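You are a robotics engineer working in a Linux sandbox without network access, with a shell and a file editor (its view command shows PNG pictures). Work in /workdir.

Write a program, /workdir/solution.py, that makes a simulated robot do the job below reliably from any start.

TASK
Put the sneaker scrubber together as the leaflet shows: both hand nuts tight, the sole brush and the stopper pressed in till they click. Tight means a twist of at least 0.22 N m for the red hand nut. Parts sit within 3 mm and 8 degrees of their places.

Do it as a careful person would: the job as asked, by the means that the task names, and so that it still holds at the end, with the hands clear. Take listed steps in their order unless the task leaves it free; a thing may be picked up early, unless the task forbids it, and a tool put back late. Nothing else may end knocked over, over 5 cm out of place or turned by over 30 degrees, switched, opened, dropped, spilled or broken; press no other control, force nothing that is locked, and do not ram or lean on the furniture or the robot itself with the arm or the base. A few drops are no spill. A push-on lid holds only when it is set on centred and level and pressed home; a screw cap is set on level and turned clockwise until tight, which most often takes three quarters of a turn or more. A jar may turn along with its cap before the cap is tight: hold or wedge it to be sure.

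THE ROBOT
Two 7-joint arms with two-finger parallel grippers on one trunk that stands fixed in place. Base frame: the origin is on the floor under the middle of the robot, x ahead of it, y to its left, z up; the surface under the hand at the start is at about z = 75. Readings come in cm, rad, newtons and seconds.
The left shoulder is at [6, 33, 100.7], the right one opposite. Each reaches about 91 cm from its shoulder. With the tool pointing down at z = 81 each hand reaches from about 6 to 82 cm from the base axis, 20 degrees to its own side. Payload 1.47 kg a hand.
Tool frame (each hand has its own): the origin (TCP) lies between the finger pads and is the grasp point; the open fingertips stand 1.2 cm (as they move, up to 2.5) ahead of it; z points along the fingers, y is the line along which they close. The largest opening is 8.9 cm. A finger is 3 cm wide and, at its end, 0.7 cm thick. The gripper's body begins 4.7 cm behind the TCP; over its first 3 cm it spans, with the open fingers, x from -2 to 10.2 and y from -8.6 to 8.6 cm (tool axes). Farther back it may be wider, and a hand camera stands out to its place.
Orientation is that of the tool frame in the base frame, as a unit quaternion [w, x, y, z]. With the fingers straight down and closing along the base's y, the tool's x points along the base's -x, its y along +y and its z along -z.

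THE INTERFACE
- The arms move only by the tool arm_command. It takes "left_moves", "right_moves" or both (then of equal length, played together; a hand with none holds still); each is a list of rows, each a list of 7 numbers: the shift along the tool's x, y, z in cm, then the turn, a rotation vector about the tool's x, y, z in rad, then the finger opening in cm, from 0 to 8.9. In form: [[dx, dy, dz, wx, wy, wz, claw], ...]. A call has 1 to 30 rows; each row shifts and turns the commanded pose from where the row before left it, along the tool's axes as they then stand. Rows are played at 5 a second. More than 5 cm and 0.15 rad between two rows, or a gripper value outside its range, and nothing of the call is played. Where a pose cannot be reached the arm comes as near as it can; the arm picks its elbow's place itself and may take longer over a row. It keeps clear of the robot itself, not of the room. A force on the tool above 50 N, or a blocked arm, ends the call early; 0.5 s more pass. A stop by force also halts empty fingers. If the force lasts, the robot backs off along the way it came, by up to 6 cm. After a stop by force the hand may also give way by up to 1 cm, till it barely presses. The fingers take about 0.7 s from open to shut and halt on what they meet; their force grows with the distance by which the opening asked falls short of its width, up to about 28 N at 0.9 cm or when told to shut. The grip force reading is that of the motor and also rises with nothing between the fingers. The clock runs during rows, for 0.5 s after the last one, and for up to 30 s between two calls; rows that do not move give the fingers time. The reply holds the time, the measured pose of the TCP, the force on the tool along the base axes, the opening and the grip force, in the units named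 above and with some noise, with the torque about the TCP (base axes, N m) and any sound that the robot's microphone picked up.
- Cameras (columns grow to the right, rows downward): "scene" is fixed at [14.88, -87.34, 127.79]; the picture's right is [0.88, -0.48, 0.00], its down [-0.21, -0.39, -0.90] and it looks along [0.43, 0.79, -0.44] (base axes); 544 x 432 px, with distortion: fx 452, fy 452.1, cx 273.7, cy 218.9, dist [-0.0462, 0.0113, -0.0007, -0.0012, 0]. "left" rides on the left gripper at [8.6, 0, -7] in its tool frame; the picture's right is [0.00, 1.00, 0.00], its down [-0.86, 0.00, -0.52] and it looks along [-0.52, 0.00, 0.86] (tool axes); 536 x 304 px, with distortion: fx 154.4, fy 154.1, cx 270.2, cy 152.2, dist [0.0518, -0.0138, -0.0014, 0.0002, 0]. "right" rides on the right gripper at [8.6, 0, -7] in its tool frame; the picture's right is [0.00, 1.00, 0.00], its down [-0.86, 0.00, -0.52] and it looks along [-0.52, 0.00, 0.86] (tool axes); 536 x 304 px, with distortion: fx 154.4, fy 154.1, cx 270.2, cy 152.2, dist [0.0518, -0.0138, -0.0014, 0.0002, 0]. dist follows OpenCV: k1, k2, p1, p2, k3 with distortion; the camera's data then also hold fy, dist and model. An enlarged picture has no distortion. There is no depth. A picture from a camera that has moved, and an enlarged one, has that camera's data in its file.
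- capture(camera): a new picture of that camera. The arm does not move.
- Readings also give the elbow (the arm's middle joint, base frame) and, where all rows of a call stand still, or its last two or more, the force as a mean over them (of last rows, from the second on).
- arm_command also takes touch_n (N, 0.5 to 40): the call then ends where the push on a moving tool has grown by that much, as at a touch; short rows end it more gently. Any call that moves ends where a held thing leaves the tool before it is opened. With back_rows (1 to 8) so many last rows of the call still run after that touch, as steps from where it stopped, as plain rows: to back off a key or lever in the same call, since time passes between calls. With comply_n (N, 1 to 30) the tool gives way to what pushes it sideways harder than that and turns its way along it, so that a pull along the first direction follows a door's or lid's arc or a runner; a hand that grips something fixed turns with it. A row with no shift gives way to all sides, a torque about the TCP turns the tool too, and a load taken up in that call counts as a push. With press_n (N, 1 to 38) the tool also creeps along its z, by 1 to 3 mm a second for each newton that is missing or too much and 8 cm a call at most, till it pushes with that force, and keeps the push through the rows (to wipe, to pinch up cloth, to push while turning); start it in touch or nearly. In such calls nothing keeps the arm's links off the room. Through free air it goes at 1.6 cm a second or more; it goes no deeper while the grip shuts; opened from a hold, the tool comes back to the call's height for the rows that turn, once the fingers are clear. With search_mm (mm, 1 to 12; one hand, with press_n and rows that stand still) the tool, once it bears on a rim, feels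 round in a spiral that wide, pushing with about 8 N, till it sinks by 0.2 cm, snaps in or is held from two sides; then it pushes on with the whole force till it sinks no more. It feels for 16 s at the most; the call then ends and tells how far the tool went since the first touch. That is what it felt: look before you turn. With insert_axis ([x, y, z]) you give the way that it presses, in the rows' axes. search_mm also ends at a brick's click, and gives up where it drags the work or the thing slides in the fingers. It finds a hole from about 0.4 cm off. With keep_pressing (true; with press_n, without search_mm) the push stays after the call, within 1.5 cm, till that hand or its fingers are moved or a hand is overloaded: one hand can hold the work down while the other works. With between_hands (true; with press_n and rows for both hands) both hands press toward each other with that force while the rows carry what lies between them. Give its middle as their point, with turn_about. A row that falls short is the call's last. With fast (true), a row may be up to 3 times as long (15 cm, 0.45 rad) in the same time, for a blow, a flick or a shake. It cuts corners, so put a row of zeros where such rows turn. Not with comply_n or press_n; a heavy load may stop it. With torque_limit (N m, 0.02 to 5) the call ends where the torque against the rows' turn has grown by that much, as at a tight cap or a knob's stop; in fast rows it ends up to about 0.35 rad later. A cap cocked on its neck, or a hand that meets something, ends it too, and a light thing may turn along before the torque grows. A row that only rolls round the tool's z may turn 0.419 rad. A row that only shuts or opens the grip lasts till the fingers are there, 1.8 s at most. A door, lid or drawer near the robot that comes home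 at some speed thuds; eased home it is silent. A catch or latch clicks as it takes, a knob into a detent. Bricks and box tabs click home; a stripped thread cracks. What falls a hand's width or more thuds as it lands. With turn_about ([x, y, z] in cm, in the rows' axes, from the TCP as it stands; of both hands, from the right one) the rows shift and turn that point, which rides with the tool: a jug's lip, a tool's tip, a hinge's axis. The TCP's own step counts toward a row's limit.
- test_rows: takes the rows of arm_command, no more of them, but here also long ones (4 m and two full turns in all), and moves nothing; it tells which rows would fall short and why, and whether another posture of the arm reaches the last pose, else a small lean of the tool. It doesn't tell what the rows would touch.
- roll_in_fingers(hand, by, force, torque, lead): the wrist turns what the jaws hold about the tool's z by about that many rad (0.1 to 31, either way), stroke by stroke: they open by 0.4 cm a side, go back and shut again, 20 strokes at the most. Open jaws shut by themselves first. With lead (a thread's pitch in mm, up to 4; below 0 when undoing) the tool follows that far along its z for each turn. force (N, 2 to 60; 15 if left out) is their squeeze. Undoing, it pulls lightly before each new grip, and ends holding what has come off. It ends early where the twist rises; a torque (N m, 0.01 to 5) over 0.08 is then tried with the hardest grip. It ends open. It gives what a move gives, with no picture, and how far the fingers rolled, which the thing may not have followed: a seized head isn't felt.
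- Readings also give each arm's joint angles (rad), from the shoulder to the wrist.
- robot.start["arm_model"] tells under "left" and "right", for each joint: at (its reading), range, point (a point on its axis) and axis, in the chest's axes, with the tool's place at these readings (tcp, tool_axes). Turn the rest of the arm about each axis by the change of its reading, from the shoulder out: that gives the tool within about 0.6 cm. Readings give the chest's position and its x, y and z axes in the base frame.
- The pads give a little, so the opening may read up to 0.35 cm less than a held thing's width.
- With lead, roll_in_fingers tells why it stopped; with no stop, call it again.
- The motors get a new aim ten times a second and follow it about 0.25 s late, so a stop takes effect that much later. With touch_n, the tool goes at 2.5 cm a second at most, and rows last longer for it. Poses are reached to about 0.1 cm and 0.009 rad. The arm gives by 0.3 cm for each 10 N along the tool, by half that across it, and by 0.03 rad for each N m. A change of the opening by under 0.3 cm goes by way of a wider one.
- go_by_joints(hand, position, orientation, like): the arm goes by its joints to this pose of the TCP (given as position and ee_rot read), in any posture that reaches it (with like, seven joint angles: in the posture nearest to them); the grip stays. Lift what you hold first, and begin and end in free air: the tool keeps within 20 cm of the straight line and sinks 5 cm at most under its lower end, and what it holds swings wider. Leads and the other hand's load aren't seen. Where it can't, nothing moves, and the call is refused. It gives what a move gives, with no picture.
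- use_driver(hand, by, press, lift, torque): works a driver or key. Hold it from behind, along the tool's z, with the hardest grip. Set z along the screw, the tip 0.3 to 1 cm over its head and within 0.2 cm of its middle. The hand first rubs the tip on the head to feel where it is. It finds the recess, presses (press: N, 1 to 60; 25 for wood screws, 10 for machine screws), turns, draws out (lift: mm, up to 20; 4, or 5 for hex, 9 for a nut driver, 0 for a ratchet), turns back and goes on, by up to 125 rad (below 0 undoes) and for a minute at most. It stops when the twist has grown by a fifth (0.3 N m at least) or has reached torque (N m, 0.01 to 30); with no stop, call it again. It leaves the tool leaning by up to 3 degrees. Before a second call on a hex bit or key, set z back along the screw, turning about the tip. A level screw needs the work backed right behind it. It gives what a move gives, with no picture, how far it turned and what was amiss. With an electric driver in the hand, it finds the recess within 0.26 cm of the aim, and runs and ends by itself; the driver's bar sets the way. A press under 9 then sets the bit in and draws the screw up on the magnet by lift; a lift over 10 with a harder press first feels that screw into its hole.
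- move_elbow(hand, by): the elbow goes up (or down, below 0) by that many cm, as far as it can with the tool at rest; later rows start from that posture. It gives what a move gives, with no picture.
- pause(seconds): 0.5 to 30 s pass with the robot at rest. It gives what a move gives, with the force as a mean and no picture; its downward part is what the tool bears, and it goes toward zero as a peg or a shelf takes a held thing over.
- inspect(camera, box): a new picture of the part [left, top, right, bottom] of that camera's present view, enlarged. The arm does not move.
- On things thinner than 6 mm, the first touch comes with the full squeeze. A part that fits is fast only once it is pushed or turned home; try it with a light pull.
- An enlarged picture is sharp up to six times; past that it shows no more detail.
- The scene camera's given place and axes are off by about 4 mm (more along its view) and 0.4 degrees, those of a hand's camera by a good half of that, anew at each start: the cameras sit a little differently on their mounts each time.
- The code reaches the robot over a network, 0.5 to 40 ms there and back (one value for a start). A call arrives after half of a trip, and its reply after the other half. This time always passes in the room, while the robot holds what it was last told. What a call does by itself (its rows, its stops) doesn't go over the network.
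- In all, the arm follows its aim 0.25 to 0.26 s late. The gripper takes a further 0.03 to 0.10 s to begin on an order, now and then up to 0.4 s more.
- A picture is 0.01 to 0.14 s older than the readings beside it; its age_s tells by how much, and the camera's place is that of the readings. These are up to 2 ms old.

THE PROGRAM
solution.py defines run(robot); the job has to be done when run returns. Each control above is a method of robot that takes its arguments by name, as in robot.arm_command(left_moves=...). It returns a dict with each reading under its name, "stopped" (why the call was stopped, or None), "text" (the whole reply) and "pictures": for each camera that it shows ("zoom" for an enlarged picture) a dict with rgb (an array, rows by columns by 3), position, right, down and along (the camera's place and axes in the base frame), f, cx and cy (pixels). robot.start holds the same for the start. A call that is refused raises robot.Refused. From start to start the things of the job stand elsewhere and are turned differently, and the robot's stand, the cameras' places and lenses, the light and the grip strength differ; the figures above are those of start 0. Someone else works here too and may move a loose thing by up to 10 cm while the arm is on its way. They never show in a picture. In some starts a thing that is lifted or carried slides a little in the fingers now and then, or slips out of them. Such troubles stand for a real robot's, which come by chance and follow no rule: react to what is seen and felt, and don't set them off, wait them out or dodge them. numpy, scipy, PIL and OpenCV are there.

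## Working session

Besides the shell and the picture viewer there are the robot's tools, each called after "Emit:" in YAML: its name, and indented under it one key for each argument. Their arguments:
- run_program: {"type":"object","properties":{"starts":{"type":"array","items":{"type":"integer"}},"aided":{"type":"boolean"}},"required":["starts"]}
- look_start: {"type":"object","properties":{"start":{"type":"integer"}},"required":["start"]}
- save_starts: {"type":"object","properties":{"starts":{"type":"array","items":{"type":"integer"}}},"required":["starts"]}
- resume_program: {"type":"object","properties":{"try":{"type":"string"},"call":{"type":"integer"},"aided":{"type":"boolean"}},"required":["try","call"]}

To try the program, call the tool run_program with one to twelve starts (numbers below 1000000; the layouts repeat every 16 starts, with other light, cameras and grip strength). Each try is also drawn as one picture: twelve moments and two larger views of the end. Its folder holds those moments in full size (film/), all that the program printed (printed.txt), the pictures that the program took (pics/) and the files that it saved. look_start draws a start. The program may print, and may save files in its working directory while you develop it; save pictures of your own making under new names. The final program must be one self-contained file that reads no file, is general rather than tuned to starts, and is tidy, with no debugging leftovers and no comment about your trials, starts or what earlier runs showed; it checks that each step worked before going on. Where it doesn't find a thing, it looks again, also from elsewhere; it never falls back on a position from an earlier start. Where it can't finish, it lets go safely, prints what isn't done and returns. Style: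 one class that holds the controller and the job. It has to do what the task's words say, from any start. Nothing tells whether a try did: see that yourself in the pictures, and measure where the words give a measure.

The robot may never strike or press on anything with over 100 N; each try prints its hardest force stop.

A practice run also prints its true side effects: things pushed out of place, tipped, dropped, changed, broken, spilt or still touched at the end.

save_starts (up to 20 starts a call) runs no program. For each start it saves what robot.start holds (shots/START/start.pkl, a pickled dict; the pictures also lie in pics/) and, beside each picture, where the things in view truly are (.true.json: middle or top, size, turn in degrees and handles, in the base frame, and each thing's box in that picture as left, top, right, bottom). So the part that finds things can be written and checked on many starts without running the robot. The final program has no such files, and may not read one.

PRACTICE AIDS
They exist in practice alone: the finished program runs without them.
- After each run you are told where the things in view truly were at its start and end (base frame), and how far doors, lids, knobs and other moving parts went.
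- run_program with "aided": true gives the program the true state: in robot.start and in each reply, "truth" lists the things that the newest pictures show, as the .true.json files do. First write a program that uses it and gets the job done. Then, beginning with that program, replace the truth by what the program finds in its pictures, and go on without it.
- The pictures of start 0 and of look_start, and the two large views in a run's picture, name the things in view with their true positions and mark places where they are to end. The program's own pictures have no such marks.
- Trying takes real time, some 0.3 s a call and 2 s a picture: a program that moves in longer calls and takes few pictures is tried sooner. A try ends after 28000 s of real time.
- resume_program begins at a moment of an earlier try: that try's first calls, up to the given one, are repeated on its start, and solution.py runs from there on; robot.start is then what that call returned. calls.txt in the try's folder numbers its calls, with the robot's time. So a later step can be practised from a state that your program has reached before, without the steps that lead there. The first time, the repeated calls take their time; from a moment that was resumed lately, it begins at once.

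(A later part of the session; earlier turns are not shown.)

```bash
cd /workdir && sed -n 1,380p src/d_job.py
```

```text
class ScrubberAssembly:
    """Finds the kit, plans each hand's way and fits the parts one after another."""

    # Joint angles of a parked arm; the second posture keeps the left elbow away from a wall.
    EASY = (-0.28, -0.68, 0.26, 2.41, 0.23, 0.89, -0.13)
    TUCKED = (-0.62, -0.76, 0.5, 2.4, 0.51, 0.98, -0.35)
    OUTSETS = (("left", EASY), ("right", EASY), ("left", TUCKED))
    CLEAR = SPINDLE_TOP + 2.5
    DETOUR = 20  # the cost of setting a part down on the way

    def __init__(self, robot):
        self.robot = robot
        self.reading = robot.start
        self.arms, self.aim, self.stance, self.opening = {}, {}, {}, {}
        for hand in HANDS:
            self.arms[hand] = {key: np.array(value, float) for key, value in robot.start["arm_model"][hand].items()}
            self.arms[hand].update(chest=np.array(robot.start["chest position"]),
                                   chest_axes=np.transpose(robot.start["chest axes"]))
            self.stance[hand], self.opening[hand] = np.zeros(5), 8.0
            self.resync(hand)
        self.mounts = {hand: np.zeros(6) for hand in HANDS}
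        self.white = {}
        self.base = self.leaflet = self.wall = self.clutter = self.route = None
        self.parts, self.berths, self.snags, self.todo = [], [], [], list(STEPS)
        self.turned, self.last_seen = {}, np.array([55.0, 0.0])

    # ------------------------------------------------------------ moving

    def sense(self, hand, name):
        return np.array(self.reading[f"{hand}_{name}"], float)

    def pose(self, hand):
        return self.sense(hand, "position"), Rotation.from_quat(np.roll(self.sense(hand, "ee_rot"), -1)).as_matrix()

    def resync(self, hand):
        """Take the measured pose as the commanded one, as the robot does after a stop."""
        tcp, tool = self.aim[hand] = self.pose(hand)
        heading = self.stance[hand][3]
        heading += wrap(np.arctan2(tool[0, 1], -tool[1, 1]) - heading)
        self.stance[hand] = np.array([*tcp, heading, np.arcsin(tool[2, 0])])

    def move(self, hand, *goals, opening=None, step=4.0, swing=0.14, still=0, exact=True, **guard):
        """Go straight from stance to stance.

        Gives False at a guard's stop and, if it need not be exact, at the end of the arm's
        reach. Any other stop raises; a blocked arm first backs off along its way.
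        """
        self.opening[hand] = opening = float(self.opening[hand] if opening is None else opening)
        way, rows, heard = [self.stance[hand]], [], ""
        for goal in goals:
            change = goal - way[-1]
            count = int(max(np.linalg.norm(change[:3]) / step, np.linalg.norm(change[3:]) / swing)) + 1
            way.extend(np.linspace(way[-1], goal, count + 1)[1:])
        for point in way[1:]:
            tcp, tool = self.aim[hand]
            # The robot rounds each row, so the remainder is carried into the next one.
            shift = np.round((point[:3] - tcp) @ tool, 2)
            turn = np.round(Rotation.from_matrix(tool.T @ attitude(*point[3:])).as_rotvec(), 3)
            self.aim[hand] = tcp + tool @ shift, tool @ Rotation.from_rotvec(turn).as_matrix()
            rows.append([*shift.tolist(), *turn.tolist(), opening])
        self.stance[hand] = way[-1]
        rows += [[0.0] * 6 + [opening]] * still
        for first in range(0, len(rows), 30):
            self.reading = self.robot.arm_command(**{hand + "_moves": rows[first:first + 30]}, **guard)
            heard = self.reading["text"] = heard + self.reading["text"]
            stopped = self.reading["stopped"] or ""
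            if stopped or "out of reach" in heard:
                self.resync(hand)
                if "asked" in stopped if stopped else not exact:
                    return False
                if "blocked" in stopped and exact:
                    reached = np.argmin(np.linalg.norm((way - self.stance[hand]) * [1, 1, 1, 20, 20], axis=1))
                    self.move(hand, way[max(reached - 6, 0)], step=step, exact=False)
                raise RuntimeError(stopped or "a pose was out of reach")
        return True

    def rise(self, hand, z, **options):
        """Lift the TCP straight up to z, or as near as the arm gets, unless it is higher already."""
        goal = self.stance[hand].copy()
        goal[2] = z
        return self.stance[hand][2] >= z or self.move(hand, goal, exact=False, **options)

    def park(self, hand, posture=EASY):
        """Bring an empty hand out of the way, with its elbow up and its wrist mid-range."""
        home = np.array([46.0, 31.0 * HANDS[hand], 110.0, 0.0, 0.5])
        tool = attitude(*home[3:])
        if abs(self.sense(hand, "joint angles") - posture).max() < 0.08:
            return
        self.rise(hand, 104.0)
        for share in (0.15, 0.4, 1):  # at the end of its reach, an arm can only rise as it draws in
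            if self.stance[hand][2] < self.CLEAR + 3:
                goal = self.stance[hand] + (home - self.stance[hand]) * [share, share, 0.8, share, share]
                self.move(hand, goal, step=0.5, exact=False, touch_n=8)
        if self.stance[hand][2] < self.CLEAR + 3:
            raise RuntimeError(f"the {hand} hand does not get clear of the spindles")
        try:
            self.reading = self.robot.go_by_joints(
                hand=hand, position=home[:3].tolist(), like=list(posture),
                orientation=np.roll(Rotation.from_matrix(tool).as_quat(), 1).tolist())
        except self.robot.Refused:
            self.move(hand, home)
        self.stance[hand], self.aim[hand] = home, (home[:3], tool)
        if self.reading["stopped"]:
            self.resync(hand)
            raise RuntimeError(self.reading["stopped"])

    def park_hands(self):
        for hand in HANDS:
            self.park(hand)

    def use(self, hand):
        """Leave the table to one hand."""
        self.park("right" if hand == "left" else "left")

    # ------------------------------------------------------------ looking

    def snap(self, hand, box):
        """An enlarged picture from a hand, its colours relative to the table's."""
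        picture = self.robot.inspect(camera=hand, box=[float(edge) for edge in box])["pictures"]["zoom"]
        white = self.white.setdefault(hand, np.median(picture["rgb"], (0, 1)) + 1.0)
        tcp, tool = self.pose(hand)
        return mounted(dict(picture, rgb=np.float32(picture["rgb"] / white), hand=hand, tcp=tcp, tool=tool),
                       self.mounts[hand])

    def look(self, hand, point, radius):
        """An enlarged picture of what lies within radius of a point."""
        tcp, tool = self.pose(hand)
        camera = mounted(dict(self.robot.start["pictures"][hand], tcp=tcp, tool=tool), self.mounts[hand])
        size = np.array(camera["rgb"].shape[1::-1])
        depth = (point - camera["eye"]) @ camera["axes"][:, 2]
        half = size * np.clip(radius * camera["f"] / depth / size[1], 1 / 12, 0.49)
        middle = np.clip(project(camera, point), half, size - half - 0.01)
        return self.snap(hand, [*(middle - half), *(middle + half)])

    def spot(self, hand, kind, point, within):
        """A close look for a standing part whose underside should be near a point."""
        found = find_parts(self.look(hand, point + kind.height * UP, kind.radius + within), kind, point, within)
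        return found[0] if found else None

    def examine(self, hand, kind, point, within):
        """A close look for a loose part near a point, whichever way up it is."""
        view = self.look(hand, point + kind.height * UP, kind.radius + within)
        found = [part for rest in (UPRIGHT, LYING) for part in find_parts(view, kind, point, within, rest)]
        part = next((part for part in best_first(found) if part.score > 0.4), None)
        if part and kind is SOLE:
            return with_bristles(view, part)
        return with_underside(view, part) if part and part.rest == UPRIGHT and kind in UNDERSIDES else part

    def overlook(self, x, y):
        """A picture of a stretch of the table from high above."""
        hand, ahead = "left" if y > 5 else "right", max(x - 76, 0)
        self.use(hand)
        self.rise(hand, 104.0)
        self.move(hand, stance([x - ahead, y, 117 + ahead / 7], 0.0, 0.26 + ahead / 42, CAMERA_AT),
                  opening=WIDEST, still=3)
        return dict(self.snap(hand, [170, 48, 372, 165]), middle=np.array([x - 1, y, 0]))

    def room(self, points):
        """Level distance from whatever does not belong to the kit."""
        distances, grid = self.clutter
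        cells = np.moveaxis((points[..., :2] - grid.origin) * grid.scale, -1, 0)
        return map_coordinates(distances, cells, order=1, mode="nearest")

    def plausible(self, part):
        """Whether a part can lie where it seems to: not in the leaflet's print, the base or other things."""
        if self.clutter and self.room(part.at[None]) < 0.3:
            return False
        along, across, _ = to_frame(self.base, part.at)
        behind, aside, _ = to_frame(self.leaflet, part.at)
        if abs(along) > BODY_HALF[0] or abs(across) > BODY_HALF[1]:
            return part.at[2] < PLATE and (behind < 0 or abs(aside) > LEAFLET_HALF)
        fixture = np.hypot(abs(along) - SPINDLE_X, across) < 4 or np.hypot(along, across - SOCKET_Y) < 1.5
        return part.at[2] > TABLE and not fixture

    def note_parts(self, views, levels):
        """Put the loose parts that the views show on the list, in place of what was there."""
        found = [part for view in views for kind in KINDS if self.needed(kind) for z in levels
                 for part in find_parts(view, kind, at_height(view["middle"], z), TILE_HALF)]
        fresh = [part for part in self.parts if part.rest != UPRIGHT]
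        for part in best_first(found):
            if part.score > 0.45 and self.plausible(part) and not overlaps(part, fresh):
                fresh.append(part)
        self.parts = fresh + [part for part in self.parts if not overlaps(part, fresh)]

    def note_lying(self, view, kind):
        """Add a part that lies on its side to the list, if a close look bears out what the view suggests."""
        hints = [part for z in (TABLE, PLATE)
                 for part in find_parts(view, kind, at_height(view["middle"], z), TILE_HALF, LYING)
                 if self.plausible(part) and not overlaps(part, self.parts)]
        seen = [self.examine(view["hand"], kind, hint.at, 1.0) for hint in best_first(hints)[:4]]
        self.parts += best_first(part for part in seen if part and part.score > 0.45)[:1]

    def survey(self):
        """Find the base, the leaflet and the parts, and calibrate both cameras on the base."""
        spots = [(58, 30), (75, 30), (40, 30), (58, -40), (40, -40), (40, -3), (58, -3), (75, -3), (75, -40)]
        tiles = [self.overlook(x, y) for x, y in spots]
        score, base = find_base(tiles)
        if score < 0.25:
            raise RuntimeError("the base is not in sight")
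        middle, views = to_world(base, PLATE * UP), []
        for hand in ("right", "left"):
            self.use(hand)
            away = middle - self.arms[hand]["point"][0]
            for turn, tilt, z in ((-0.8, 0.4, 111.0), (0.0, 0.78, 114.0), (0.0, 0.3, 118.0), (0.8, 0.4, 111.0)):
                heading = np.arctan2(away[1], away[0]) + turn * HANDS[hand]
                self.move(hand, stance(at_height(middle - [6, 0, 0], z), heading, tilt, CAMERA_AT), still=5)
                views.append(self.look(hand, middle, 11))
        base, mounts, agreeing = fit_base(views, base, self.mounts, (14, 6, 2.5, 2), True)
        if agreeing < 50:
            raise RuntimeError("the base could not be measured")
        self.base, self.mounts = base, mounts
        tiles = [mounted(tile, mounts[tile["hand"]]) for tile in tiles]
        self.leaflet = find_leaflet(tiles, base)
        self.parts = []
        self.note_parts(tiles, [TABLE])
        self.berths += [part.at for part in self.parts] + [to_world(base, TABLE * UP)]
        self.wall, self.clutter = find_wall(tiles, self.berths), find_clutter(tiles, self.berths, self.parts)
        self.park("left")

    def needed(self, kind):
        return sum(wanted is kind and place not in self.turned for wanted, place in self.todo)

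    def loose(self, kind):
        """The likeliest parts of a kind, as many as are still needed."""
        return best_first(part for part in self.parts if part.kind is kind)[:self.needed(kind)]

    def forget(self, part):
        self.parts = [other for other in self.parts if other is not part]
        self.last_seen = part.at

    def search(self, kind):
        """Look over the table, from where a part was last seen outwards, until none of a kind is missing."""
        near = np.clip(self.last_seen[:2], (36, -52), (88, 26))
        spots = [(x, y) for x in (36, 50, 63, 76, 88) for y in (-42, -18, 6, 26)]
        for x, y in [near] + sorted(spots, key=lambda spot: np.linalg.norm((spot - near) * [2, 1])):
            if len(self.loose(kind)) == self.needed(kind):
                break
            view = self.overlook(x, y)
            self.note_parts([view], [TABLE, PLATE])
            if len(self.loose(kind)) < self.needed(kind):
                self.note_lying(view, kind)
            self.park_hands()

    def base_in_place(self):
        """Whether a parked hand still sees the base where it was measured."""
        for hand in ("right", "left"):
            view = self.look(hand, to_world(self.base, PLATE * UP), 11)
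            base, _, agreeing = fit_base([view], self.base, self.mounts, (5, 2.5, 2), False)
            if agreeing > 50 and abs((base - self.base) * [1, 1, SPINDLE_X]).max() < 0.2:
                return True
        return False

    # ------------------------------------------------------------ planning

    def posts(self, part=None, place=None):
        """Upright cylinders (x, y, radius, top) to avoid, but for one part and one place."""
        posts = [[*other.at[:2], other.kind.radius, other.at[2] + other.kind.height]
                 for other in self.parts if not (part and other.at is part.at)]
        posts += [[*to_world(self.base, at)[:2], 0.7, SPINDLE_TOP] for kind, at in STEPS if kind is NUT and at != place]
        posts += [[*to_world(self.base, at)[:2], kind.radius, kind.seat + kind.height]
                  for kind, at in STEPS if at != place and (kind, at) not in self.todo]
        return np.array(posts)

    def hazard(self, hand, joints, stances, shape, posts):
        """Cost of postures: it grows near obstacles and the arm's limits, and is huge at them."""
        arm, idle = self.arms[hand], "right" if hand == "left" else "left"
        tcp, tool, axes, points = chain(arm, joints)
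        centres, radii = balls(tcp, tool, axes, points, shape)
        x, y, z = centres.transpose(2, 0, 1)[..., None]
        along, across, height = to_frame(self.base, centres).transpose(2, 0, 1)
        behind, aside, _ = to_frame(self.leaflet, centres).transpose(2, 0, 1)
        gaps = np.min([
            outside(self.room(centres), height - CLUTTER_TOP),
            outside(np.hypot(x - posts[:, 0], y - posts[:, 1]) - posts[:, 2], z - posts[:, 3]).min(2),
            outside(abs(along) - BODY_HALF[0], abs(across) - BODY_HALF[1], height - PLATE),
            outside(0.95 * (LEAFLET_LEAN * (height - TABLE) - behind) - 0.5,
                    abs(aside) - LEAFLET_HALF - 0.5, height - LEAFLET_TOP),
            outside(x - 53, 21 - y * HANDS[idle], 106 - z)[..., 0],
            self.wall - 0.5 - y[..., 0]], 0) - radii
        slack = np.minimum(joints - arm["range"][:, 0], arm["range"][:, 1] - joints)
        limbs = np.linalg.norm(points[:, [3, 4, 4]] - points[:, [1, 3, 1]], axis=2)
        spare = limbs @ [1, 1, -1]
        lost = np.linalg.norm(tcp - stances[:, :3], axis=1) > 0.3
        cost = (np.maximum(2 - gaps, 0) ** 2).sum(1) + (np.maximum(2.5 - 5 * slack, 0) ** 2).sum(1)
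        cost += 0.3 * np.maximum(5 - spare, 0) ** 2 + 20 * np.maximum(0.5 - gaps.min(1), 0)
        cost += 3 * np.maximum(3.5 - gaps[:, -1], 0) ** 2  # the elbow's way is the least certain
        return cost + BARRED * ((gaps.min(1) < -0.15) | (slack.min(1) < 0.15) | (spare < 1.2) | lost)

    def rehearse(self, hand, joints, start, goals, shape, posts, steps):
        """Simulate straight moves, one per row of goals; gives the last joints and the costs."""
        joints, worst, travel = np.broadcast_to(joints, (len(goals), 7)), 0, 0
        for share in np.arange(1, steps + 1) / steps:
            stances = start + share * (goals - start)
            before, joints = joints, follow(self.arms[hand], joints, stances)
            travel = travel + abs(joints - before).sum(1)
            worst = np.maximum(worst, self.hazard(hand, joints, stances, shape, posts))
        return joints, worst + 0.2 * travel

    def reachable(self, hand, stances):
        """Ask the robot itself whether it can follow a way."""
        way = np.vstack([self.stance[hand], stances])
        way = np.vstack([np.linspace(a, b, 4, endpoint=False) for a, b in zip(way, way[1:])] + [way[-1]])
        tools = attitude(way[:, 3], way[:, 4])
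        rows = [[*((b[:3] - a[:3]) @ tool).tolist(), *Rotation.from_matrix(tool.T @ then).as_rotvec().tolist(), 5.0]
                for a, b, tool, then in zip(way, way[1:], tools, tools[1:])]
        return "short" not in self.robot.test_rows(**{hand + "_moves": rows})["text"]

    def regrip(self, hand, joints, start, part, point, yaws):
        """Costs of gripping a part for the roll that rights it, if it is left on its side at a point."""
        shape, posts = hand_shape(WIDEST if part.kind.fold == 2 else loose_grip(part.kind)), self.posts(part)
        tcps, costs = at_height(point, [self.CLEAR + 3, TABLE + 3]), []
        for turn, tilt in np.radians([[0, -35], [180, 55]]):
            over, grasp = (stance(tcp, wrap(yaws + turn), tilt, np.zeros(3)) for tcp in tcps)
            turned, cost = self.rehearse(hand, joints, start, over, shape, posts, 10)
            costs.append(cost + self.rehearse(hand, turned, over, grasp, shape, posts, 4)[1])
        return np.min(costs, 0)

    def routes(self, outset, part, place):
        """The best ways to take a part and bring it to its place or to one on the table.

        The outset is a hand and the parked posture that it starts from, or None for where it is.
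        """
        hand, posture = outset
        kind, goal, final = part.kind, to_world(self.base, place), (part.kind, place) in STEPS
        heights = (PLATE + 7, self.CLEAR) if final and kind not in STACK else (self.CLEAR,)
        pick, tilts, offsets, tops = (np.repeat(column, len(heights), 0) for column in grips(part))
        tilt, offset, height = tilts[:, 0], offsets[:, 0], np.resize(heights, len(pick))
        compromise = (np.radians(kind.tilts[0]) - tilt) * (part.rest == UPRIGHT)
        over = stance(at_height(part.at, height), pick, np.maximum(tilt + np.clip(compromise, 0, 0.25), 0.25), offset)
        low, grasp = (stance(part.at + z * UP, pick, tilt, offset) for z in (4, 0))
        wide, posts = hand_shape(loose_grip(kind)), self.posts(part)
        joints = posture or self.sense(hand, "joint angles")
        joints, cost = self.rehearse(hand, joints, self.stance[hand], over, wide, posts, 10)
        lowered, descent = self.rehearse(hand, joints, over, low, wide, posts, 5)
        cost += descent + self.rehearse(hand, lowered, low, grasp, wide, posts, 2)[1]
        cost += 8 * abs(compromise) + 4 * (posture is self.TUCKED) - 0.1 * HANDS[hand] * (goal[1] + part.at[1])
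        idle = (tilts[:, 0] == tilts[:, 1]) * (np.linalg.norm((goal - part.at)[:2]) < 3)
        cost += 0 if final else self.DETOUR * (4 - 3 * tops[:, 2] ** 7 + idle)
        # Where a grip went wrong, the next one differs from it and leads to the open table first.
        for snag in self.snags:
            if np.linalg.norm(part.at - snag.source) < 2.5:
                cost += 2 * self.DETOUR * (final + np.exp(-4 * np.hypot(pick - snag.pick, tilt - snag.tilt) ** 2))

        fold = kind.fold * (part.rest == UPRIGHT)
        period = TURN / (fold or 12)
        turns = wrap(self.base[2] - part.yaw, period) * (fold > 0) + period * np.arange(-9, 10)
        index, turn = (a.ravel() for a in np.meshgrid(np.argsort(cost)[:32], turns))
        keep = (abs(pick[index] + turn) < 3.3) & (cost[index] < BARRED)
        index, put = index[keep], (pick[index] + turn)[keep]
        if not len(index):
            return []
        above, home = (stance(at_height(goal, z), put, tilts[index, 1], offsets[index, 1])
                       for z in (height[index], lowest_hold(kind) if final else TABLE))
        joints, carry = self.rehearse(hand, joints[index], over[index], above, wide, posts, 10)
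        cost = cost[index] + carry + self.rehearse(hand, joints, above, home, wide, self.posts(part, place), 4)[1]
        if part.rest != UPRIGHT:
            x, y, z = tops[index].T
            next_grip = self.regrip(hand, joints, above, part, goal, put + np.arctan2(y, x))
            cost += (abs(z) < 0.4) * np.minimum(next_grip - self.DETOUR, 2 * self.DETOUR)
        return [SimpleNamespace(hand=hand, source=part.at, kind=kind, place=place, final=final, cost=cost[k],
                                rest=part.rest, tilt=tilt[i], offset=offset[i], pick=pick[i], put=put[k],
                                posture=posture, way=Way(over[i], low[i], grasp[i], over[i], above[k], home[k]))
                for k in np.argsort(cost)[:12] for i in [index[k]] if cost[k] < BARRED]

    def choose(self, routes):
        """The cheapest route that the robot can follow."""
        for route in sorted(routes, key=lambda route: route.cost):
            if route.posture:
                self.park(route.hand, route.posture)
            if self.reachable(route.hand, route.way):
                return route
        raise RuntimeError("no hand has a free way")

    def open_places(self, part):
        """The roomiest places for a part between the spots where the kit was laid out."""
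        spots = np.array([(one + other) / 2 for one in self.berths for other in self.berths])
        places, posts = to_frame(self.base, spots), self.posts(part)
        room = np.min([outside(*(abs(places[:, :2]) - BODY_HALF).T) - 3, -to_frame(self.leaflet, spots)[:, 0] - 6,
                       (np.linalg.norm(spots[:, None, :2] - posts[:, :2], axis=2) - posts[:, 2]).min(1)], 0)
        merit = np.minimum(room, part.kind.radius + 4) - 0.05 * np.linalg.norm(spots[:, :2] - (45, 0), axis=1)
```

```bash
cd /workdir && sed -n 380,720p src/d_job.py
```

```text
        merit = np.minimum(room, part.kind.radius + 4) - 0.05 * np.linalg.norm(spots[:, :2] - (45, 0), axis=1)
        for _ in range(3):
            best = np.argmax(merit)
            if room[best] > part.kind.radius:
                yield (*places[best, :2], 0)
            merit[np.linalg.norm(spots - spots[best], axis=1) < 10] = -np.inf

    def options(self, outsets, part, place):
        """Routes to a part's place or, if it lies awkwardly for that, out to the open table."""
        routes = [route for outset in outsets if part.rest == UPRIGHT for route in self.routes(outset, part, place)]
        if all(route.cost > self.DETOUR for route in routes):
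            kind = part.kind._replace(tilts=(30, 45, 38, 22, 15, 8, 0))
            if part.kind is SOLE:
                shapes = [dict(radius=SOLE.width / 2, width=width) for width in (SOLE.width, SOLE_LENGTH)]
            else:
                shapes = [{} if part.rest == UPRIGHT else dict(width=2 * kind.radius, floor=0.15)]
            for outset, shape, spot in product(outsets, shapes, self.open_places(part)):
                routes += self.routes(outset, part._replace(kind=kind._replace(**shape)), spot)
        return routes

    def strokes(self, hand, place):
        """The best ways for one hand to turn a nut, from the heading pick back to the heading put."""
        nut, shape = to_world(self.base, place), hand_shape(loose_grip(NUT))
        grid = np.meshgrid(np.arange(-30, 181, 15), (60, 90, 120, 180), (0, 15, 25, 35))
        pick, sweep, tilt = (np.radians(a.ravel()) for a in grid)
        offset = grip_offset(NUT, tilt)
        way = [stance(at_height(nut, z), heading, tilt, offset) for z, heading in
               ((self.CLEAR + 1, pick), (NUT.seat, pick), (NUT.seat, pick - sweep), (self.CLEAR + 3, pick - sweep))]
        joints, start, cost = self.sense(hand, "joint angles"), self.stance[hand], 25 / sweep
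        for goals, steps in zip(way, (10, 1, 14, 1)):
            joints, more = self.rehearse(hand, joints, start, goals, shape, self.posts(place=place), steps)
            start, cost = goals, cost + more
        return [SimpleNamespace(hand=hand, source=None, kind=NUT, place=place, cost=cost[i], tilt=tilt[i],
                                rest=UPRIGHT, offset=offset[i], pick=pick[i], put=pick[i] - sweep[i],
                                posture=None, way=[goals[i] for goals in way])
                for i in np.argsort(cost)[:6] if cost[i] < BARRED]

    # ------------------------------------------------------------ handling

    def bring(self, point, heading, **options):
        """Move the hand at work so that the underside of its part comes to a point."""
        route = self.route
        return self.move(route.hand, stance(point, heading, route.tilt, route.offset), **options)

    def target(self, z):
        return at_height(to_world(self.base, self.route.place), z)

    def held_at(self):
        tcp, tool = self.pose(self.route.hand)
        return tcp + tool @ self.route.offset

    def holding(self):
        route = self.route
        misfit = abs(self.sense(route.hand, "gripper_width") - route.kind.width)
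        return self.opening[route.hand] == 0 and misfit < (0.45 if route.rest == UPRIGHT else 1.3)

    def room_to_carry(self):
        """Whether the route is still free from the posture that the arm has in fact come into."""
        hand, way = self.route.hand, self.route.way
        setting = hand_shape(self.route.kind.width), self.posts(), 10
        joints, _ = self.rehearse(hand, self.sense(hand, "joint angles"), way.grasp, way.lifted[None], *setting)
        _, costs = self.rehearse(hand, joints, way.lifted, way.above[None], *setting)
        return costs[0] < BARRED + self.DETOUR

    def approach(self, kind, place):
        """Bring a hand over a part of the kind, look at it and settle the route."""
        if not self.loose(kind):
            raise RuntimeError("none is in sight")
        side = to_world(self.base, place)[1] - self.base[1]
        for part in sorted(self.loose(kind), key=lambda part: -side * part.at[1]):
            routes = self.options(self.OUTSETS, part, place)
            if routes:
                break
        self.forget(part)
        self.route = route = self.choose(routes)
        self.move(route.hand, route.way.over, opening=loose_grip(route.kind), still=3)
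        seen = self.examine(route.hand, kind, part.at, 4.0)
        if not seen:
            raise RuntimeError("it is not where it was")
        if kind in WHEELS:  # they look alike either way up
            seen = seen._replace(rest=part.rest)
        if seen.rest != part.rest:
            self.parts.append(seen)
            raise RuntimeError("it lies another way up than it seemed from afar")
        self.route = self.choose(self.options([(route.hand, None)], seen, place))
        return seen

    def pick(self, part):
        """Go down over a part, make sure that it is still there, and grip it."""
        route, kind = self.route, part.kind
        hand = route.hand
        strayed = all(np.linalg.norm(berth - part.at) > 1.5 for berth in self.berths)
        self.move(hand, route.way.over, opening=loose_grip(route.kind), step=3)
        free = self.move(hand, route.way.low, step=3, still=3, **({"touch_n": 6} if strayed else {}))
        if free and part.rest == UPRIGHT:
            seen = self.spot(hand, kind, part.at, 1.2)
            if not seen or (kind.fold and abs(wrap(seen.yaw - part.yaw, TURN / kind.fold)) > 0.12):
                raise RuntimeError("it is not where it was")
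            if kind.fold == 6 or np.linalg.norm(seen.at - part.at) > 0.3:
                route.source = seen.at
        free = free and self.bring(route.source, route.pick, step=0.4, still=3, touch_n=5)
        if not free:
            # A part that leans on another is met early; it can still be taken to the open table.
            if route.final or self.held_at()[2] > route.source[2] + 1.5:
                raise RuntimeError("the hand met something")
            self.rise(hand, self.stance[hand][2] + 0.2)
        if not self.room_to_carry():
            raise RuntimeError("the arm has no room to carry it from here")
        self.move(hand, opening=0, still=3)
        if not self.holding():
            if not free and kind in WHEELS and part.rest == UPRIGHT:  # no hub stands out
                self.parts.append(part._replace(rest=INVERTED))
            raise RuntimeError("the grip missed")
        tcp, tool = self.pose(hand)
        route.offset = (route.source - tcp) @ tool * [1, 0, 1]

    def line_up(self):
        """Hover just over the place, and measure how the part sits in the fingers."""
        route = self.route
        hand, kind = route.hand, route.kind
        z = SPINDLE_TOP + 1.0 if kind in STACK else PLATE + 2.0
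        self.bring(self.target(z + 1.5), route.put, step=1.5)
        if not self.bring(self.target(z), route.put, step=0.5, still=4, touch_n=6) or not self.holding():
            raise RuntimeError("it has slid in the fingers")
        seen = self.spot(hand, kind, self.held_at(), 1.2)
        if seen and (kind.fold == 6 or np.linalg.norm(seen.at - self.held_at()) > 0.35):
            tcp, tool = self.pose(hand)
            route.offset = (seen.at - tcp) @ tool
        if seen and kind.fold == 6:
            route.put += wrap(self.base[2] - seen.yaw, TURN / 6)
        self.bring(self.target(z - 0.3), route.put, step=0.3, still=2, touch_n=6)

    def thread(self):
        """Lower a bored part down its spindle, easing it wherever it catches."""
        route = self.route
        low, nudge, twist, last = lowest_hold(route.kind), np.zeros(3), 0.0, np.inf
        for attempt in range(8):
            for z, step in ((max(low - 0.3, HEX_TOP - 1), 0.25), (low - 0.2, 0.45)):
                if self.held_at()[2] > z and not self.bring(self.target(z) + nudge, route.put + twist, step=step,
                                                            still=1, touch_n=min(8 + 2 * attempt, 12)):
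                    break
            height = self.held_at()[2]
            if not self.holding():
                raise RuntimeError("it slipped out of the fingers")
            # A part that has slid down in the fingers meets its seat early, each time at the same height.
            if height < low + 0.2 or (route.kind is not NUT and height < low + 1.2 and abs(height - last) < 0.12):
                return
            self.move(route.hand, still=4)
            if height > SPINDLE_TOP - 0.6:
                nudge = 0.07 * np.sqrt(attempt) * spin(2.4 * attempt)[:, 0]
            else:
                nudge = np.clip(nudge + 0.02 * at_height(self.sense(route.hand, "force"), 0), -0.2, 0.2)
                twist = np.radians(4) * (attempt // 2) * (-1) ** attempt
            self.bring(self.target(height + 0.4) + nudge, route.put + twist, step=0.2)
            last = height
        raise RuntimeError("it does not go down the spindle")

    def press(self):
        """Push the stopper or the sole brush home until it clicks."""
        route = self.route
        hand = route.hand
        self.bring(self.target(route.kind.seat - 0.5), route.put, step=0.12, still=2, touch_n=10)
        if "snap" not in self.reading["text"]:
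            self.reading = self.robot.arm_command(**{hand + "_moves": [[0.0] * 7] * 3}, press_n=15, search_mm=5,
                                                  insert_axis=(-self.aim[hand][1][2]).tolist())
            self.resync(hand)
        if "snap" not in self.reading["text"]:
            raise RuntimeError("it did not click")

    def set_down(self, goal):
        """Lower the hand towards a stance until its part rests, and let go."""
        self.move(self.route.hand, goal + [0, 0, 3, 0, 0], step=3)
        self.move(self.route.hand, goal - [0, 0, 0.1, 0, 0], step=0.3, still=1, touch_n=4)
        self.last_seen = self.held_at()
        self.release()

    def release(self):
        route = self.route
        width = np.clip(self.sense(route.hand, "gripper_width") + 0.4, loose_grip(route.kind), WIDEST)
        self.move(route.hand, opening=width, still=1)
        self.rise(route.hand, self.CLEAR + 4, step=2.5)

    def seated(self):
        """Whether the part is seen on its spindle from straight above."""
        route = self.route
        for z in (112.5, 116.0, 120.0):
            self.move(route.hand, stance(self.target(z), route.put, route.tilt, CAMERA_AT), still=2, exact=False)
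            if self.spot(route.hand, route.kind, self.target(route.kind.seat), 0.6):
                return True
        return False

    def sweep(self, heading, sink=0.0, swing=0.13, **options):
        """Swing the hand round the nut to a heading, ending at the height that its thread has reached."""
        route, start = self.route, self.stance[self.route.hand]
        z = max(NUT.seat - PITCH * self.turned[route.place] / TURN, NUT.seat - 0.85) - sink
        count = int(abs(heading - start[3]) / swing) + 1
        begin = start[3], start[2] + (attitude(*start[3:]) @ route.offset)[2]
        headings, heights = np.linspace(begin, (heading, z), count + 1)[1:].T
        return self.move(route.hand, *stance(self.target(heights), headings, route.tilt, route.offset), **options)

    def twist(self):
        """The torque with which the nut holds against being tightened."""
        hand = self.route.hand
        lever = (self.sense(hand, "position") - self.target(0)) / 100
        return (self.sense(hand, "ft_torque") + np.cross(lever, self.sense(hand, "force")))[2]

    def snug(self):
        """Go on turning the gripped nut in small steps; whether its twist is then well over tight."""
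        route, twists = self.route, [0.0, 0.0]
        while min(twists[-2:]) < 1.5 * TIGHT and self.stance[route.hand][3] > route.put:
            self.sweep(self.stance[route.hand][3] - 0.05, still=2)
            twists.append(self.twist())
        return np.sort(twists)[-2] > 1.4 * TIGHT

    def stroke(self, start, end, limit):
        """Grip the nut at one heading and turn it towards another; whether it has become tight."""
        route = self.route
        hand, turned = route.hand, self.turned[route.place]
        self.sweep(start, still=1)
        self.move(hand, opening=0, still=1)
        if not self.holding():
            del self.turned[route.place]
            raise RuntimeError("the nut is not on the spindle")
        sink = PITCH * (start - end) / TURN + 0.08 * (turned < TURN)
        free = self.sweep(end, sink, 0.13 if turned < 5.5 * TURN else 0.08, torque_limit=limit)
        self.turned[route.place] = max(turned + start - self.stance[hand][3], 0.0)
        tight = not free and end < start and self.snug()
        self.move(hand, opening=loose_grip(NUT), still=1)
        return tight

    def screw(self, place):
        """Turn a nut down for as long as the arm keeps its posture; True once it is tight."""
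        self.park_hands()
        self.route = route = self.choose([stroke for hand in HANDS for stroke in self.strokes(hand, place)])
        hand = route.hand
        self.move(hand, route.way[0], opening=loose_grip(NUT))
        if not self.move(hand, route.way[1], step=0.5, still=2, touch_n=5):
            raise RuntimeError("the hand met something")
        tight, postures = False, []
        while not tight and (not postures or np.ptp(postures, axis=0).max() < 0.2):
            if self.turned[place] > 12 * TURN:
                raise RuntimeError("the nut does not tighten")
            tight = self.stroke(route.pick, route.put, 1.1 * TIGHT)
            postures.append(self.sense(hand, "joint angles"))
        if tight and self.turned[place] < 4 * TURN:
            self.stroke(route.put, route.pick, 4 * TIGHT)
            raise RuntimeError("the nut jammed before it was down")
        self.release()
        return tight

    def put_back(self):
        """Return a part that is still in the fingers to where it lay; False if it is gone or caught."""
        route = self.route
        if route.source is None or not self.holding():
            return False
        if not self.rise(route.hand, route.way.above[2], step=0.5, touch_n=8):
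            return False
        self.move(route.hand, route.way.over, route.way.low, step=3)
        self.set_down(stance(route.source, route.pick, route.tilt, route.offset))
        return True

    def clear_hands(self):
        """After a setback, empty the hand at work and park both, as far as that can be done."""
        steps = [self.put_back, self.release] if self.route else []
        for step in steps + [lambda hand=hand: self.park(hand) for hand in HANDS]:
            try:
                step()
            except (RuntimeError, self.robot.Refused) as setback:
                print(f"Clearing the hands: {setback}")

    # ------------------------------------------------------------ the job

    def fit(self, kind, place):
        """Fetch a part and put it in its place; False if it was only righted or moved into the open."""
        self.search(kind)
        self.pick(self.approach(kind, place))
        route = self.route
        self.move(route.hand, route.way.lifted, route.way.above, step=3)
        if not route.final:
            self.set_down(route.way.home)
            self.snags = []
            return False
        try:
            self.line_up()
            if kind in STACK:
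                self.thread()
            else:
                self.press()
        except RuntimeError:
            # A part that got away over its spindle may well have slid down it.
            if kind not in STACK or self.put_back():
                raise
        self.release()
        if kind in STACK and not self.seated():
            raise RuntimeError("it is not seen on its spindle")
        self.route = None
        return True

    def install(self, kind, place):
        """One go at having a part in its place; True once it is."""
        self.park_hands()
        if self.base is None or not self.base_in_place():
            self.survey()
        if place not in self.turned and not self.fit(kind, place):
            return False
        if kind is NUT:
            self.turned.setdefault(place, 0.0)
            while not self.screw(place):
                pass
        return True

    def attempt(self, kind, place):
        self.route = None
        try:
            return self.install(kind, place)
        except (RuntimeError, self.robot.Refused) as setback:
            print(f"{kind.name}: {setback}")
            if self.route and self.route.source is not None:
                self.snags.append(self.route)
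            self.clear_hands()
            return False

    def work(self):
        for hand in HANDS:
            self.rise(hand, 111.0)
        while self.todo and any(self.attempt(*self.todo[0]) for _ in range(14)):
            self.todo.pop(0)
        self.route = None
        self.clear_hands()


def run(robot):
    job = ScrubberAssembly(robot)
    job.work()
    print("Not done: " + ", ".join(kind.name for kind, _ in job.todo) if job.todo else "The scrubber is assembled.")
```

```bash
cd /workdir && cat dev/tp.py dev/chain.py dev/hook.py dev/x_first.py dev/x_tumble.py; cat dev/RUNS; ls runs | tail -20
```

```text
import pickle,time,sys
from dev.main import *
from lay import truth
np.set_printoptions(precision=2,suppress=True,linewidth=170)
def mk(s):
    st=pickle.load(open(f'shots/{s}/start.pkl','rb'))
    j=ScrubberAssembly(SimpleNamespace(start=st)); j.reading=dict(st)
    for h in HANDS:
        home=np.array([46.0, 31.0 * HANDS[h], 110.0, 0.0, 0.5]);q=np.array([j.EASY])
        for _ in range(4): q=follow(j.arms[h],q,home[None])
        j.reading[h+'_joint angles']=q[0]; j.stance[h]=home
    return j
def fill(j,s):
    for t in truth(s):
        if t['name']=='scrubber base': j.base=np.array([*t['centre'][:2],np.radians(t['yaw'])]);continue
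        k=[k for k in KINDS if t['name'].split()[0]==k.name.split()[0] or t['name'].endswith(k.name)][0]
        j.parts.append(SimpleNamespace(kind=k,at=np.array([*t['centre'][:2],75]),yaw=np.radians(t['yaw']),score=.8))
    j.leaflet=np.array([min(j.base[0]+18,83),j.base[1],0])
def sim(j,verbose=True):
    o=[]
    while j.todo:
        k,pl=j.todo[0];side=to_world(j.base,pl)[1]-j.base[1]
        for part in sorted(j.loose(k),key=lambda p:-side*p.at[1])[:1]:
            R=sorted([r for h in j.OUTSETS for r in j.routes(h,part,pl)],key=lambda r:r.cost)
            j.parts=[p for p in j.parts if p is not part]
            if not R: o.append(f'{k.name[:4]} NONE {part.at[:2]}')
            elif R[0].cost>12 or R[0].posture is j.TUCKED or round(np.degrees(R[0].tilt))!=k.tilts[0]: r=R[0];o.append(f'{k.name[:4]} {r.hand[0]}{"T"*(r.posture is j.TUCKED)} {r.cost:.0f} {np.degrees([r.tilt,r.pick,r.put]).round().astype(int)}')
        if k is NUT:
            R=sorted([r for h in HANDS for r in j.strokes(h,pl)],key=lambda r:r.cost)
            o.append('scr NONE' if not R else f'scr {R[0].hand[0]} {np.degrees([R[0].tilt,R[0].pick,R[0].put]).round().astype(int)}')
        j.todo.pop(0)
    return o

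import glob,os
def fromrun(d):
    s=int(d.split('start')[1]);j=mk(s%16)
    st=pickle.load(open(sorted(glob.glob(d+'/state*.pkl'))[0],'rb'));j.base=st['base'];j.mounts=st['mounts']
    V=[]
    for f in sorted(glob.glob(d+'/v*.pkl'))[:9]:
        v=pickle.load(open(f,'rb'));v['rgb']=np.float32(v['rgb']/v['white']);v.setdefault('middle',v['eye']*[1,1,0]-[1,0,0]);V.append(mounted(v,j.mounts[v['hand']]))
    c=d+'/cache2.pkl'
    if not os.path.exists(c):
        j.leaflet=find_leaflet(V,j.base);j.note_parts(V,[TABLE])
        pickle.dump((j.leaflet,[dict(p._asdict(),kind=KINDS.index(p.kind)) for p in j.parts],find_wall(V,[p.at for p in j.parts]),find_clutter(V,[p.at for p in j.parts],j.parts)),open(c,'wb'))
    j.leaflet,P,j.wall,j.clutter=pickle.load(open(c,'rb'));j.parts=[Part(**dict(p,kind=KINDS[p['kind']])) for p in P];j.berths=[p.at for p in j.parts]
    return j
if __name__=='__main__':
  for d in sys.argv[1:]:
    j=fromrun(d);t=time.time();print(d[-8:],len(j.parts),j.wall,'; '.join(sim(j)),round(time.time()-t))
from dev.tp import *
from multiprocessing import Pool
def one(a):
    d,seed=a; rng=np.random.default_rng(seed+hash(int(d.split('start')[1]))*100)
    j=fromrun(d);i=1 if os.environ.get('SOLE') else rng.choice([4,5,6,7,10,11]) if os.environ.get('WHEEL') else rng.choice([0,0,8,9,14,15,14,15])
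    for _ in range(i):
        k,pl=j.todo[0];side=to_world(j.base,pl)[1]-j.base[1]
        j.forget(sorted(j.loose(k),key=lambda p:-side*p.at[1])[0]);j.todo.pop(0)
    k,pl=j.todo[0];side=to_world(j.base,pl)[1]-j.base[1];p=sorted(j.loose(k),key=lambda p:-side*p.at[1])[0]
    for _ in range(400):
        at=p.at+rng.uniform(0,1)*(at_height(to_world(j.base,pl),75)-p.at)+rng.uniform(0,10)*spin(rng.uniform(0,7))[:,0]
        a,b,_=to_frame(j.base,at);be,asd,_=to_frame(j.leaflet,at)
        gap=min([outside(abs(a)-14.5,abs(b)-6.5),outside(-be,abs(asd)-21),j.wall-at[1],at[0]-26,90-np.hypot(*at[:2]),j.room(at[None])[0]]+[np.linalg.norm(o.at-at)-o.kind.radius for o in j.parts if o is not p])-k.radius
        if gap>(0.3 if k is not SOLE else -0.3): break
    j.forget(p);p=p._replace(at=at,yaw=rng.uniform(0,TURN),rest=INVERTED if k in WHEELS or k is not BLUE and rng.random()<.35 else LYING)
    o=f'{d[-2:]} {k.name[:4]} gap {gap:.1f}'
    for go in range(7):
        o+=f' | {"ULI"[p.rest]} {p.at[:2].round()} {np.degrees(wrap(p.yaw)):.0f}'
        R=sorted(j.options(j.OUTSETS,p,pl),key=lambda r:r.cost)
        if not R: return -1,o+' NONE'
        r=R[0]
        if r.final: return go,o
        o+=f' {r.hand[0]} {np.degrees([r.tilt,r.way.home[4]]).round()} c{r.cost:.0f}'
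        ax={0:UP,2:-UP,1:Rotation.from_euler('yz',[lean(k),p.yaw]).apply(UP)}[p.rest]
        ax=attitude(*r.way.home[3:])@(ax@attitude(*r.way.grasp[3:]))
        p=p._replace(at=at_height(to_world(j.base,r.place),75),yaw=(np.arctan2(ax[1],ax[0]) if abs(ax[2])<.4 else p.yaw+r.put-r.pick)+rng.normal(0,.1 if k is not SOLE else .01),rest=LYING if abs(ax[2])<.4 else UPRIGHT if ax[2]>0 or k in (BLUE,ORANGE) else INVERTED)
    return -2,o+' LOOP'
if __name__=='__main__':
    cv2.setNumThreads(1)
    with Pool() as P: R=P.map(one,[(d,s) for s in range(int(sys.argv[1])) for d in sys.argv[2:]],1)
    print(np.unique([r[0] for r in R],return_counts=True))
    for r in [r for r in R if r[0]<0 or r[0]>3][:30]: print(r[1][:260])


# ======== development hook ========
import pickle, time as _time
np.set_printoptions(precision=2, suppress=True, linewidth=200)
_log = open('log.txt', 'w')
def _p(job, *a): print('%7.1f' % job.reading['time'], '#%d' % job.robot.n, *a, file=_log, flush=True)
class _Robot:
    def __init__(s, r): s.r = r; s.start = r.start; s.Refused = r.Refused; s.n = 0; s.truth = r.start.get('truth')
    def __getattr__(s, name):
        def call(**k):
            s.n += 1
            try: out = getattr(s.r, name)(**k)
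            except s.Refused as e: _p(s.job, 'REFUSED', name, e); raise
            if out.get('truth'): s.truth = out['truth']
            ex = [l.replace('the force on the tool changed by as much as was asked','TOUCH').split('; the commanded')[0][:170] for l in out['text'].split('\n') if l and not l.startswith(('left_', 'right_', 'chest', 'time', 'stops so', 'every row', 'left joints', 'right joints'))]
            if ex and name != 'inspect': _p(s.job, '   >', name, ex)
            return out
        return call
def _wrap(name, after):
    f = getattr(ScrubberAssembly, name)
    def g(s, *a, **k):
        try: r = f(s, *a, **k)
        except RuntimeError as e:
            if not hasattr(e, 'told'): e.told = 1; _p(s, '!!! SETBACK in', name, e, [s.reading[h + '_gripper_width'] for h in HANDS])
            raise
        after(s, r, *a); return r
    setattr(ScrubberAssembly, name, g)
def _snap(s, v, *a):
    d = dict(v); d['white'] = s.white[v['hand']]; d['rgb'] = np.uint8(np.round(v['rgb'] * d['white'])); d['truth'] = s.robot.truth
    d['base'] = s.base; d['mounts'] = s.mounts
    pickle.dump(d, open('v%04d.pkl' % s.robot.n, 'wb'))
def _spot(s, r, hand, kind, point, *a):
    pickle.dump((kind.name, point, a), open('s%04d.pkl' % s.robot.n, 'wb'))
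    _p(s, '  spot', kind.name, point, *((r.at - point, 'yaw %.1f score %.2f' % (np.degrees(r.yaw), r.score), ['', 'LYING', 'INVERTED'][r.rest]) if r else ('NONE',)))
def _state(tag):
    def f(s, r, *a):
        h = s.route.hand
        _p(s, ' ', tag, s.held_at() - (to_world(s.base, s.todo[0][1]) if s.base is not None else 0), 'F', s.sense(h, 'force'), 'w', s.sense(h, 'gripper_width'), 'q', s.sense(h, 'joint angles'))
    return f
def _choose(s, r, *a): _p(s, 'route', r.kind.name, r.hand + 'T' * (r.posture is s.TUCKED), *([] if not r.posture else ['dq %.2f' % abs(s.sense(r.hand, 'joint angles') - r.posture).max()]), 'cost %.1f' % r.cost, 'tilt/pick/put', np.degrees([r.tilt, r.pick, r.put]).round(), '' if getattr(r, 'final', 1) else ('DETOUR', to_world(s.base, r.place)))
def _survey(s, r, *a):
    if len(a[0]) > 1: _p(s, 'base', s.base, 'leaflet', s.leaflet, s.mounts)
    _p(s, [(p.kind.name, *p.at[:2].round(1).tolist(), round(float(p.score), 2)) for p in s.parts])
def _save(s, r, *a):
    if not r: return
    d = {k: v for k, v in s.__dict__.items() if k not in ('robot', 'route', 'parts', 'todo', 'reading', 'snags') and not callable(v)}
    d['parts'] = [dict(p._asdict(), kind=p.kind.name) for p in s.parts]; d['left'] = len(s.todo) - 1
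    pickle.dump(d, open('state%04d.pkl' % s.robot.n, 'wb')); _p(s, 'DONE', a[0].name)
_wrap('snap', _snap); _wrap('spot', _spot); _wrap('examine', _spot); _wrap('choose', _choose); _wrap('note_parts', _survey); _wrap('install', _save)
for _n in ('line_up', 'thread', 'press', 'screw'): _wrap(_n, _state(_n))
def _bring(s, r, *a):
    if not r: _p(s, '     stop at', s.held_at() - s.target(0), 'F', s.sense(s.route.hand, 'force'))
_wrap('bring', _bring); _wrap('twist', lambda s, r: _p(s, '      twist %.2f' % r, 'w', s.sense(s.route.hand, 'gripper_width')))
_wrap('sweep', lambda s, r, *a: len(a) > 1 and _p(s, '   sweep %.2f' % (s.turned[s.route.place] / TURN), 'z %.2f' % s.held_at()[2], 'T', s.sense(s.route.hand, 'ft_torque'), 'F', s.sense(s.route.hand, 'force'), 'w', s.sense(s.route.hand, 'gripper_width'), s.sense(s.route.hand, 'joint angles')))
_fit = fit_base
def fit_base(views, base, *a):
    r = _fit(views, base, *a); print('          fit_base', (r[0] - base) * [1, 1, 57.3], r[2], file=_log); return r
_init = ScrubberAssembly.__init__
def _newinit(s, robot):
    if 'right' not in robot.start['pictures']: robot.start['pictures'] = {h: dict(rgb=np.zeros((304, 536, 3)), f=154.4, cx=268, cy=152) for h in HANDS}
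    r = _Robot(robot); r.job = s; _init(s, r); pickle.dump(r.truth, open('truth.pkl', 'wb'))
ScrubberAssembly.__init__ = _newinit

def run(robot):
    job = ScrubberAssembly(robot)
    release = job.release
    def rel():
        r = job.route
        if not r.final and r.rest != UPRIGHT and job.holding():
            job.look(r.hand, job.held_at() + UP, 3)
            width = np.clip(job.sense(r.hand, "gripper_width") + 0.4, loose_grip(r.kind), WIDEST)
            _p(job, 'before release', job.stance[r.hand], job.sense(r.hand, 'gripper_width'), job.sense(r.hand, 'force'))
            job.move(r.hand, opening=width, still=1)
            job.look(r.hand, job.held_at() + UP, 3)
        release()
    job.release = rel
    print(any(job.attempt(*STEPS[0]) for _ in range(6)))

def run(robot):
    job = ScrubberAssembly(robot); R = job.robot
    rng = np.random.default_rng(int(1000 * abs(robot.start["left_position"][0])))
    for hand in HANDS: job.rise(hand, 111.0)
    def truth(kind):
        return [(t['centre'], t['tilt']) for t in R.truth if kind.name.split()[0] in t['name'] and kind.name.split()[-1] in t['name']]
    pick = job.pick
    def dropping(part):
        t = _time.process_time()
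        pick(part); r = job.route
        print('  picked', part.kind.name, 'rest', part.rest, part.at[:2], 'tilt %.0f' % np.degrees(r.tilt), 'final' if r.final else 'detour')
        if r.final:
            job.drops += 1
            job.move(r.hand, r.way.grasp + [0, 0, rng.uniform(4, 8), 0, rng.uniform(-1.3, -1.0)], step=3, exact=False)
            job.move(r.hand, opening=6, still=3)
            r.source = None; raise RuntimeError('DROPPED')
    job.pick = dropping
    for i, count in ((0, 1), (8, 2), (14, 3), (15, 2)):
        job.drops = 0; job.todo = [s for s in STEPS if s == STEPS[i] or s[0] is not STEPS[i][0]]
        job.posts = lambda part=None, place=None: np.array([[*o.at[:2], o.kind.radius, o.at[2] + o.kind.height] for o in job.parts if o.score > 0.55 and not (part and o.at is part.at)] + [[*to_world(job.base, (x, 0, 0))[:2], 0.7, 95] for x in (9.2, -9.2) if (x, 0, 0) != place])
        kind = STEPS[i][0]
        if kind is not STOPPER: job.todo = list(STEPS)
        for _ in range(9):
            if job.drops >= count + 1: break
            job.attempt(*STEPS[i]); _p(job, 'TRUTH', truth(kind))
            if job.route is None and len(job.loose(kind)) < job.needed(kind): return
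runs/014_start16 runs/018_start33 runs/016_start18 runs/017_start19 runs/018_start36 runs/018_start37 runs/017_start22 runs/014_start23 runs/018_start24 runs/014_start25 runs/018_start26 runs/016_start27 runs/017_start28 runs/018_start29 runs/017_start30 runs/018_start31
030_start54
030_start55
030_start56
030_start57
030_start60
030_start61
031_start1002
031_start2027
031_start3006
031_start4015
031_start50012
031_start58
031_start59
031_start60009
031_start62
031_start63
031_start700004
031_start812343
032_start63
033_start63
```

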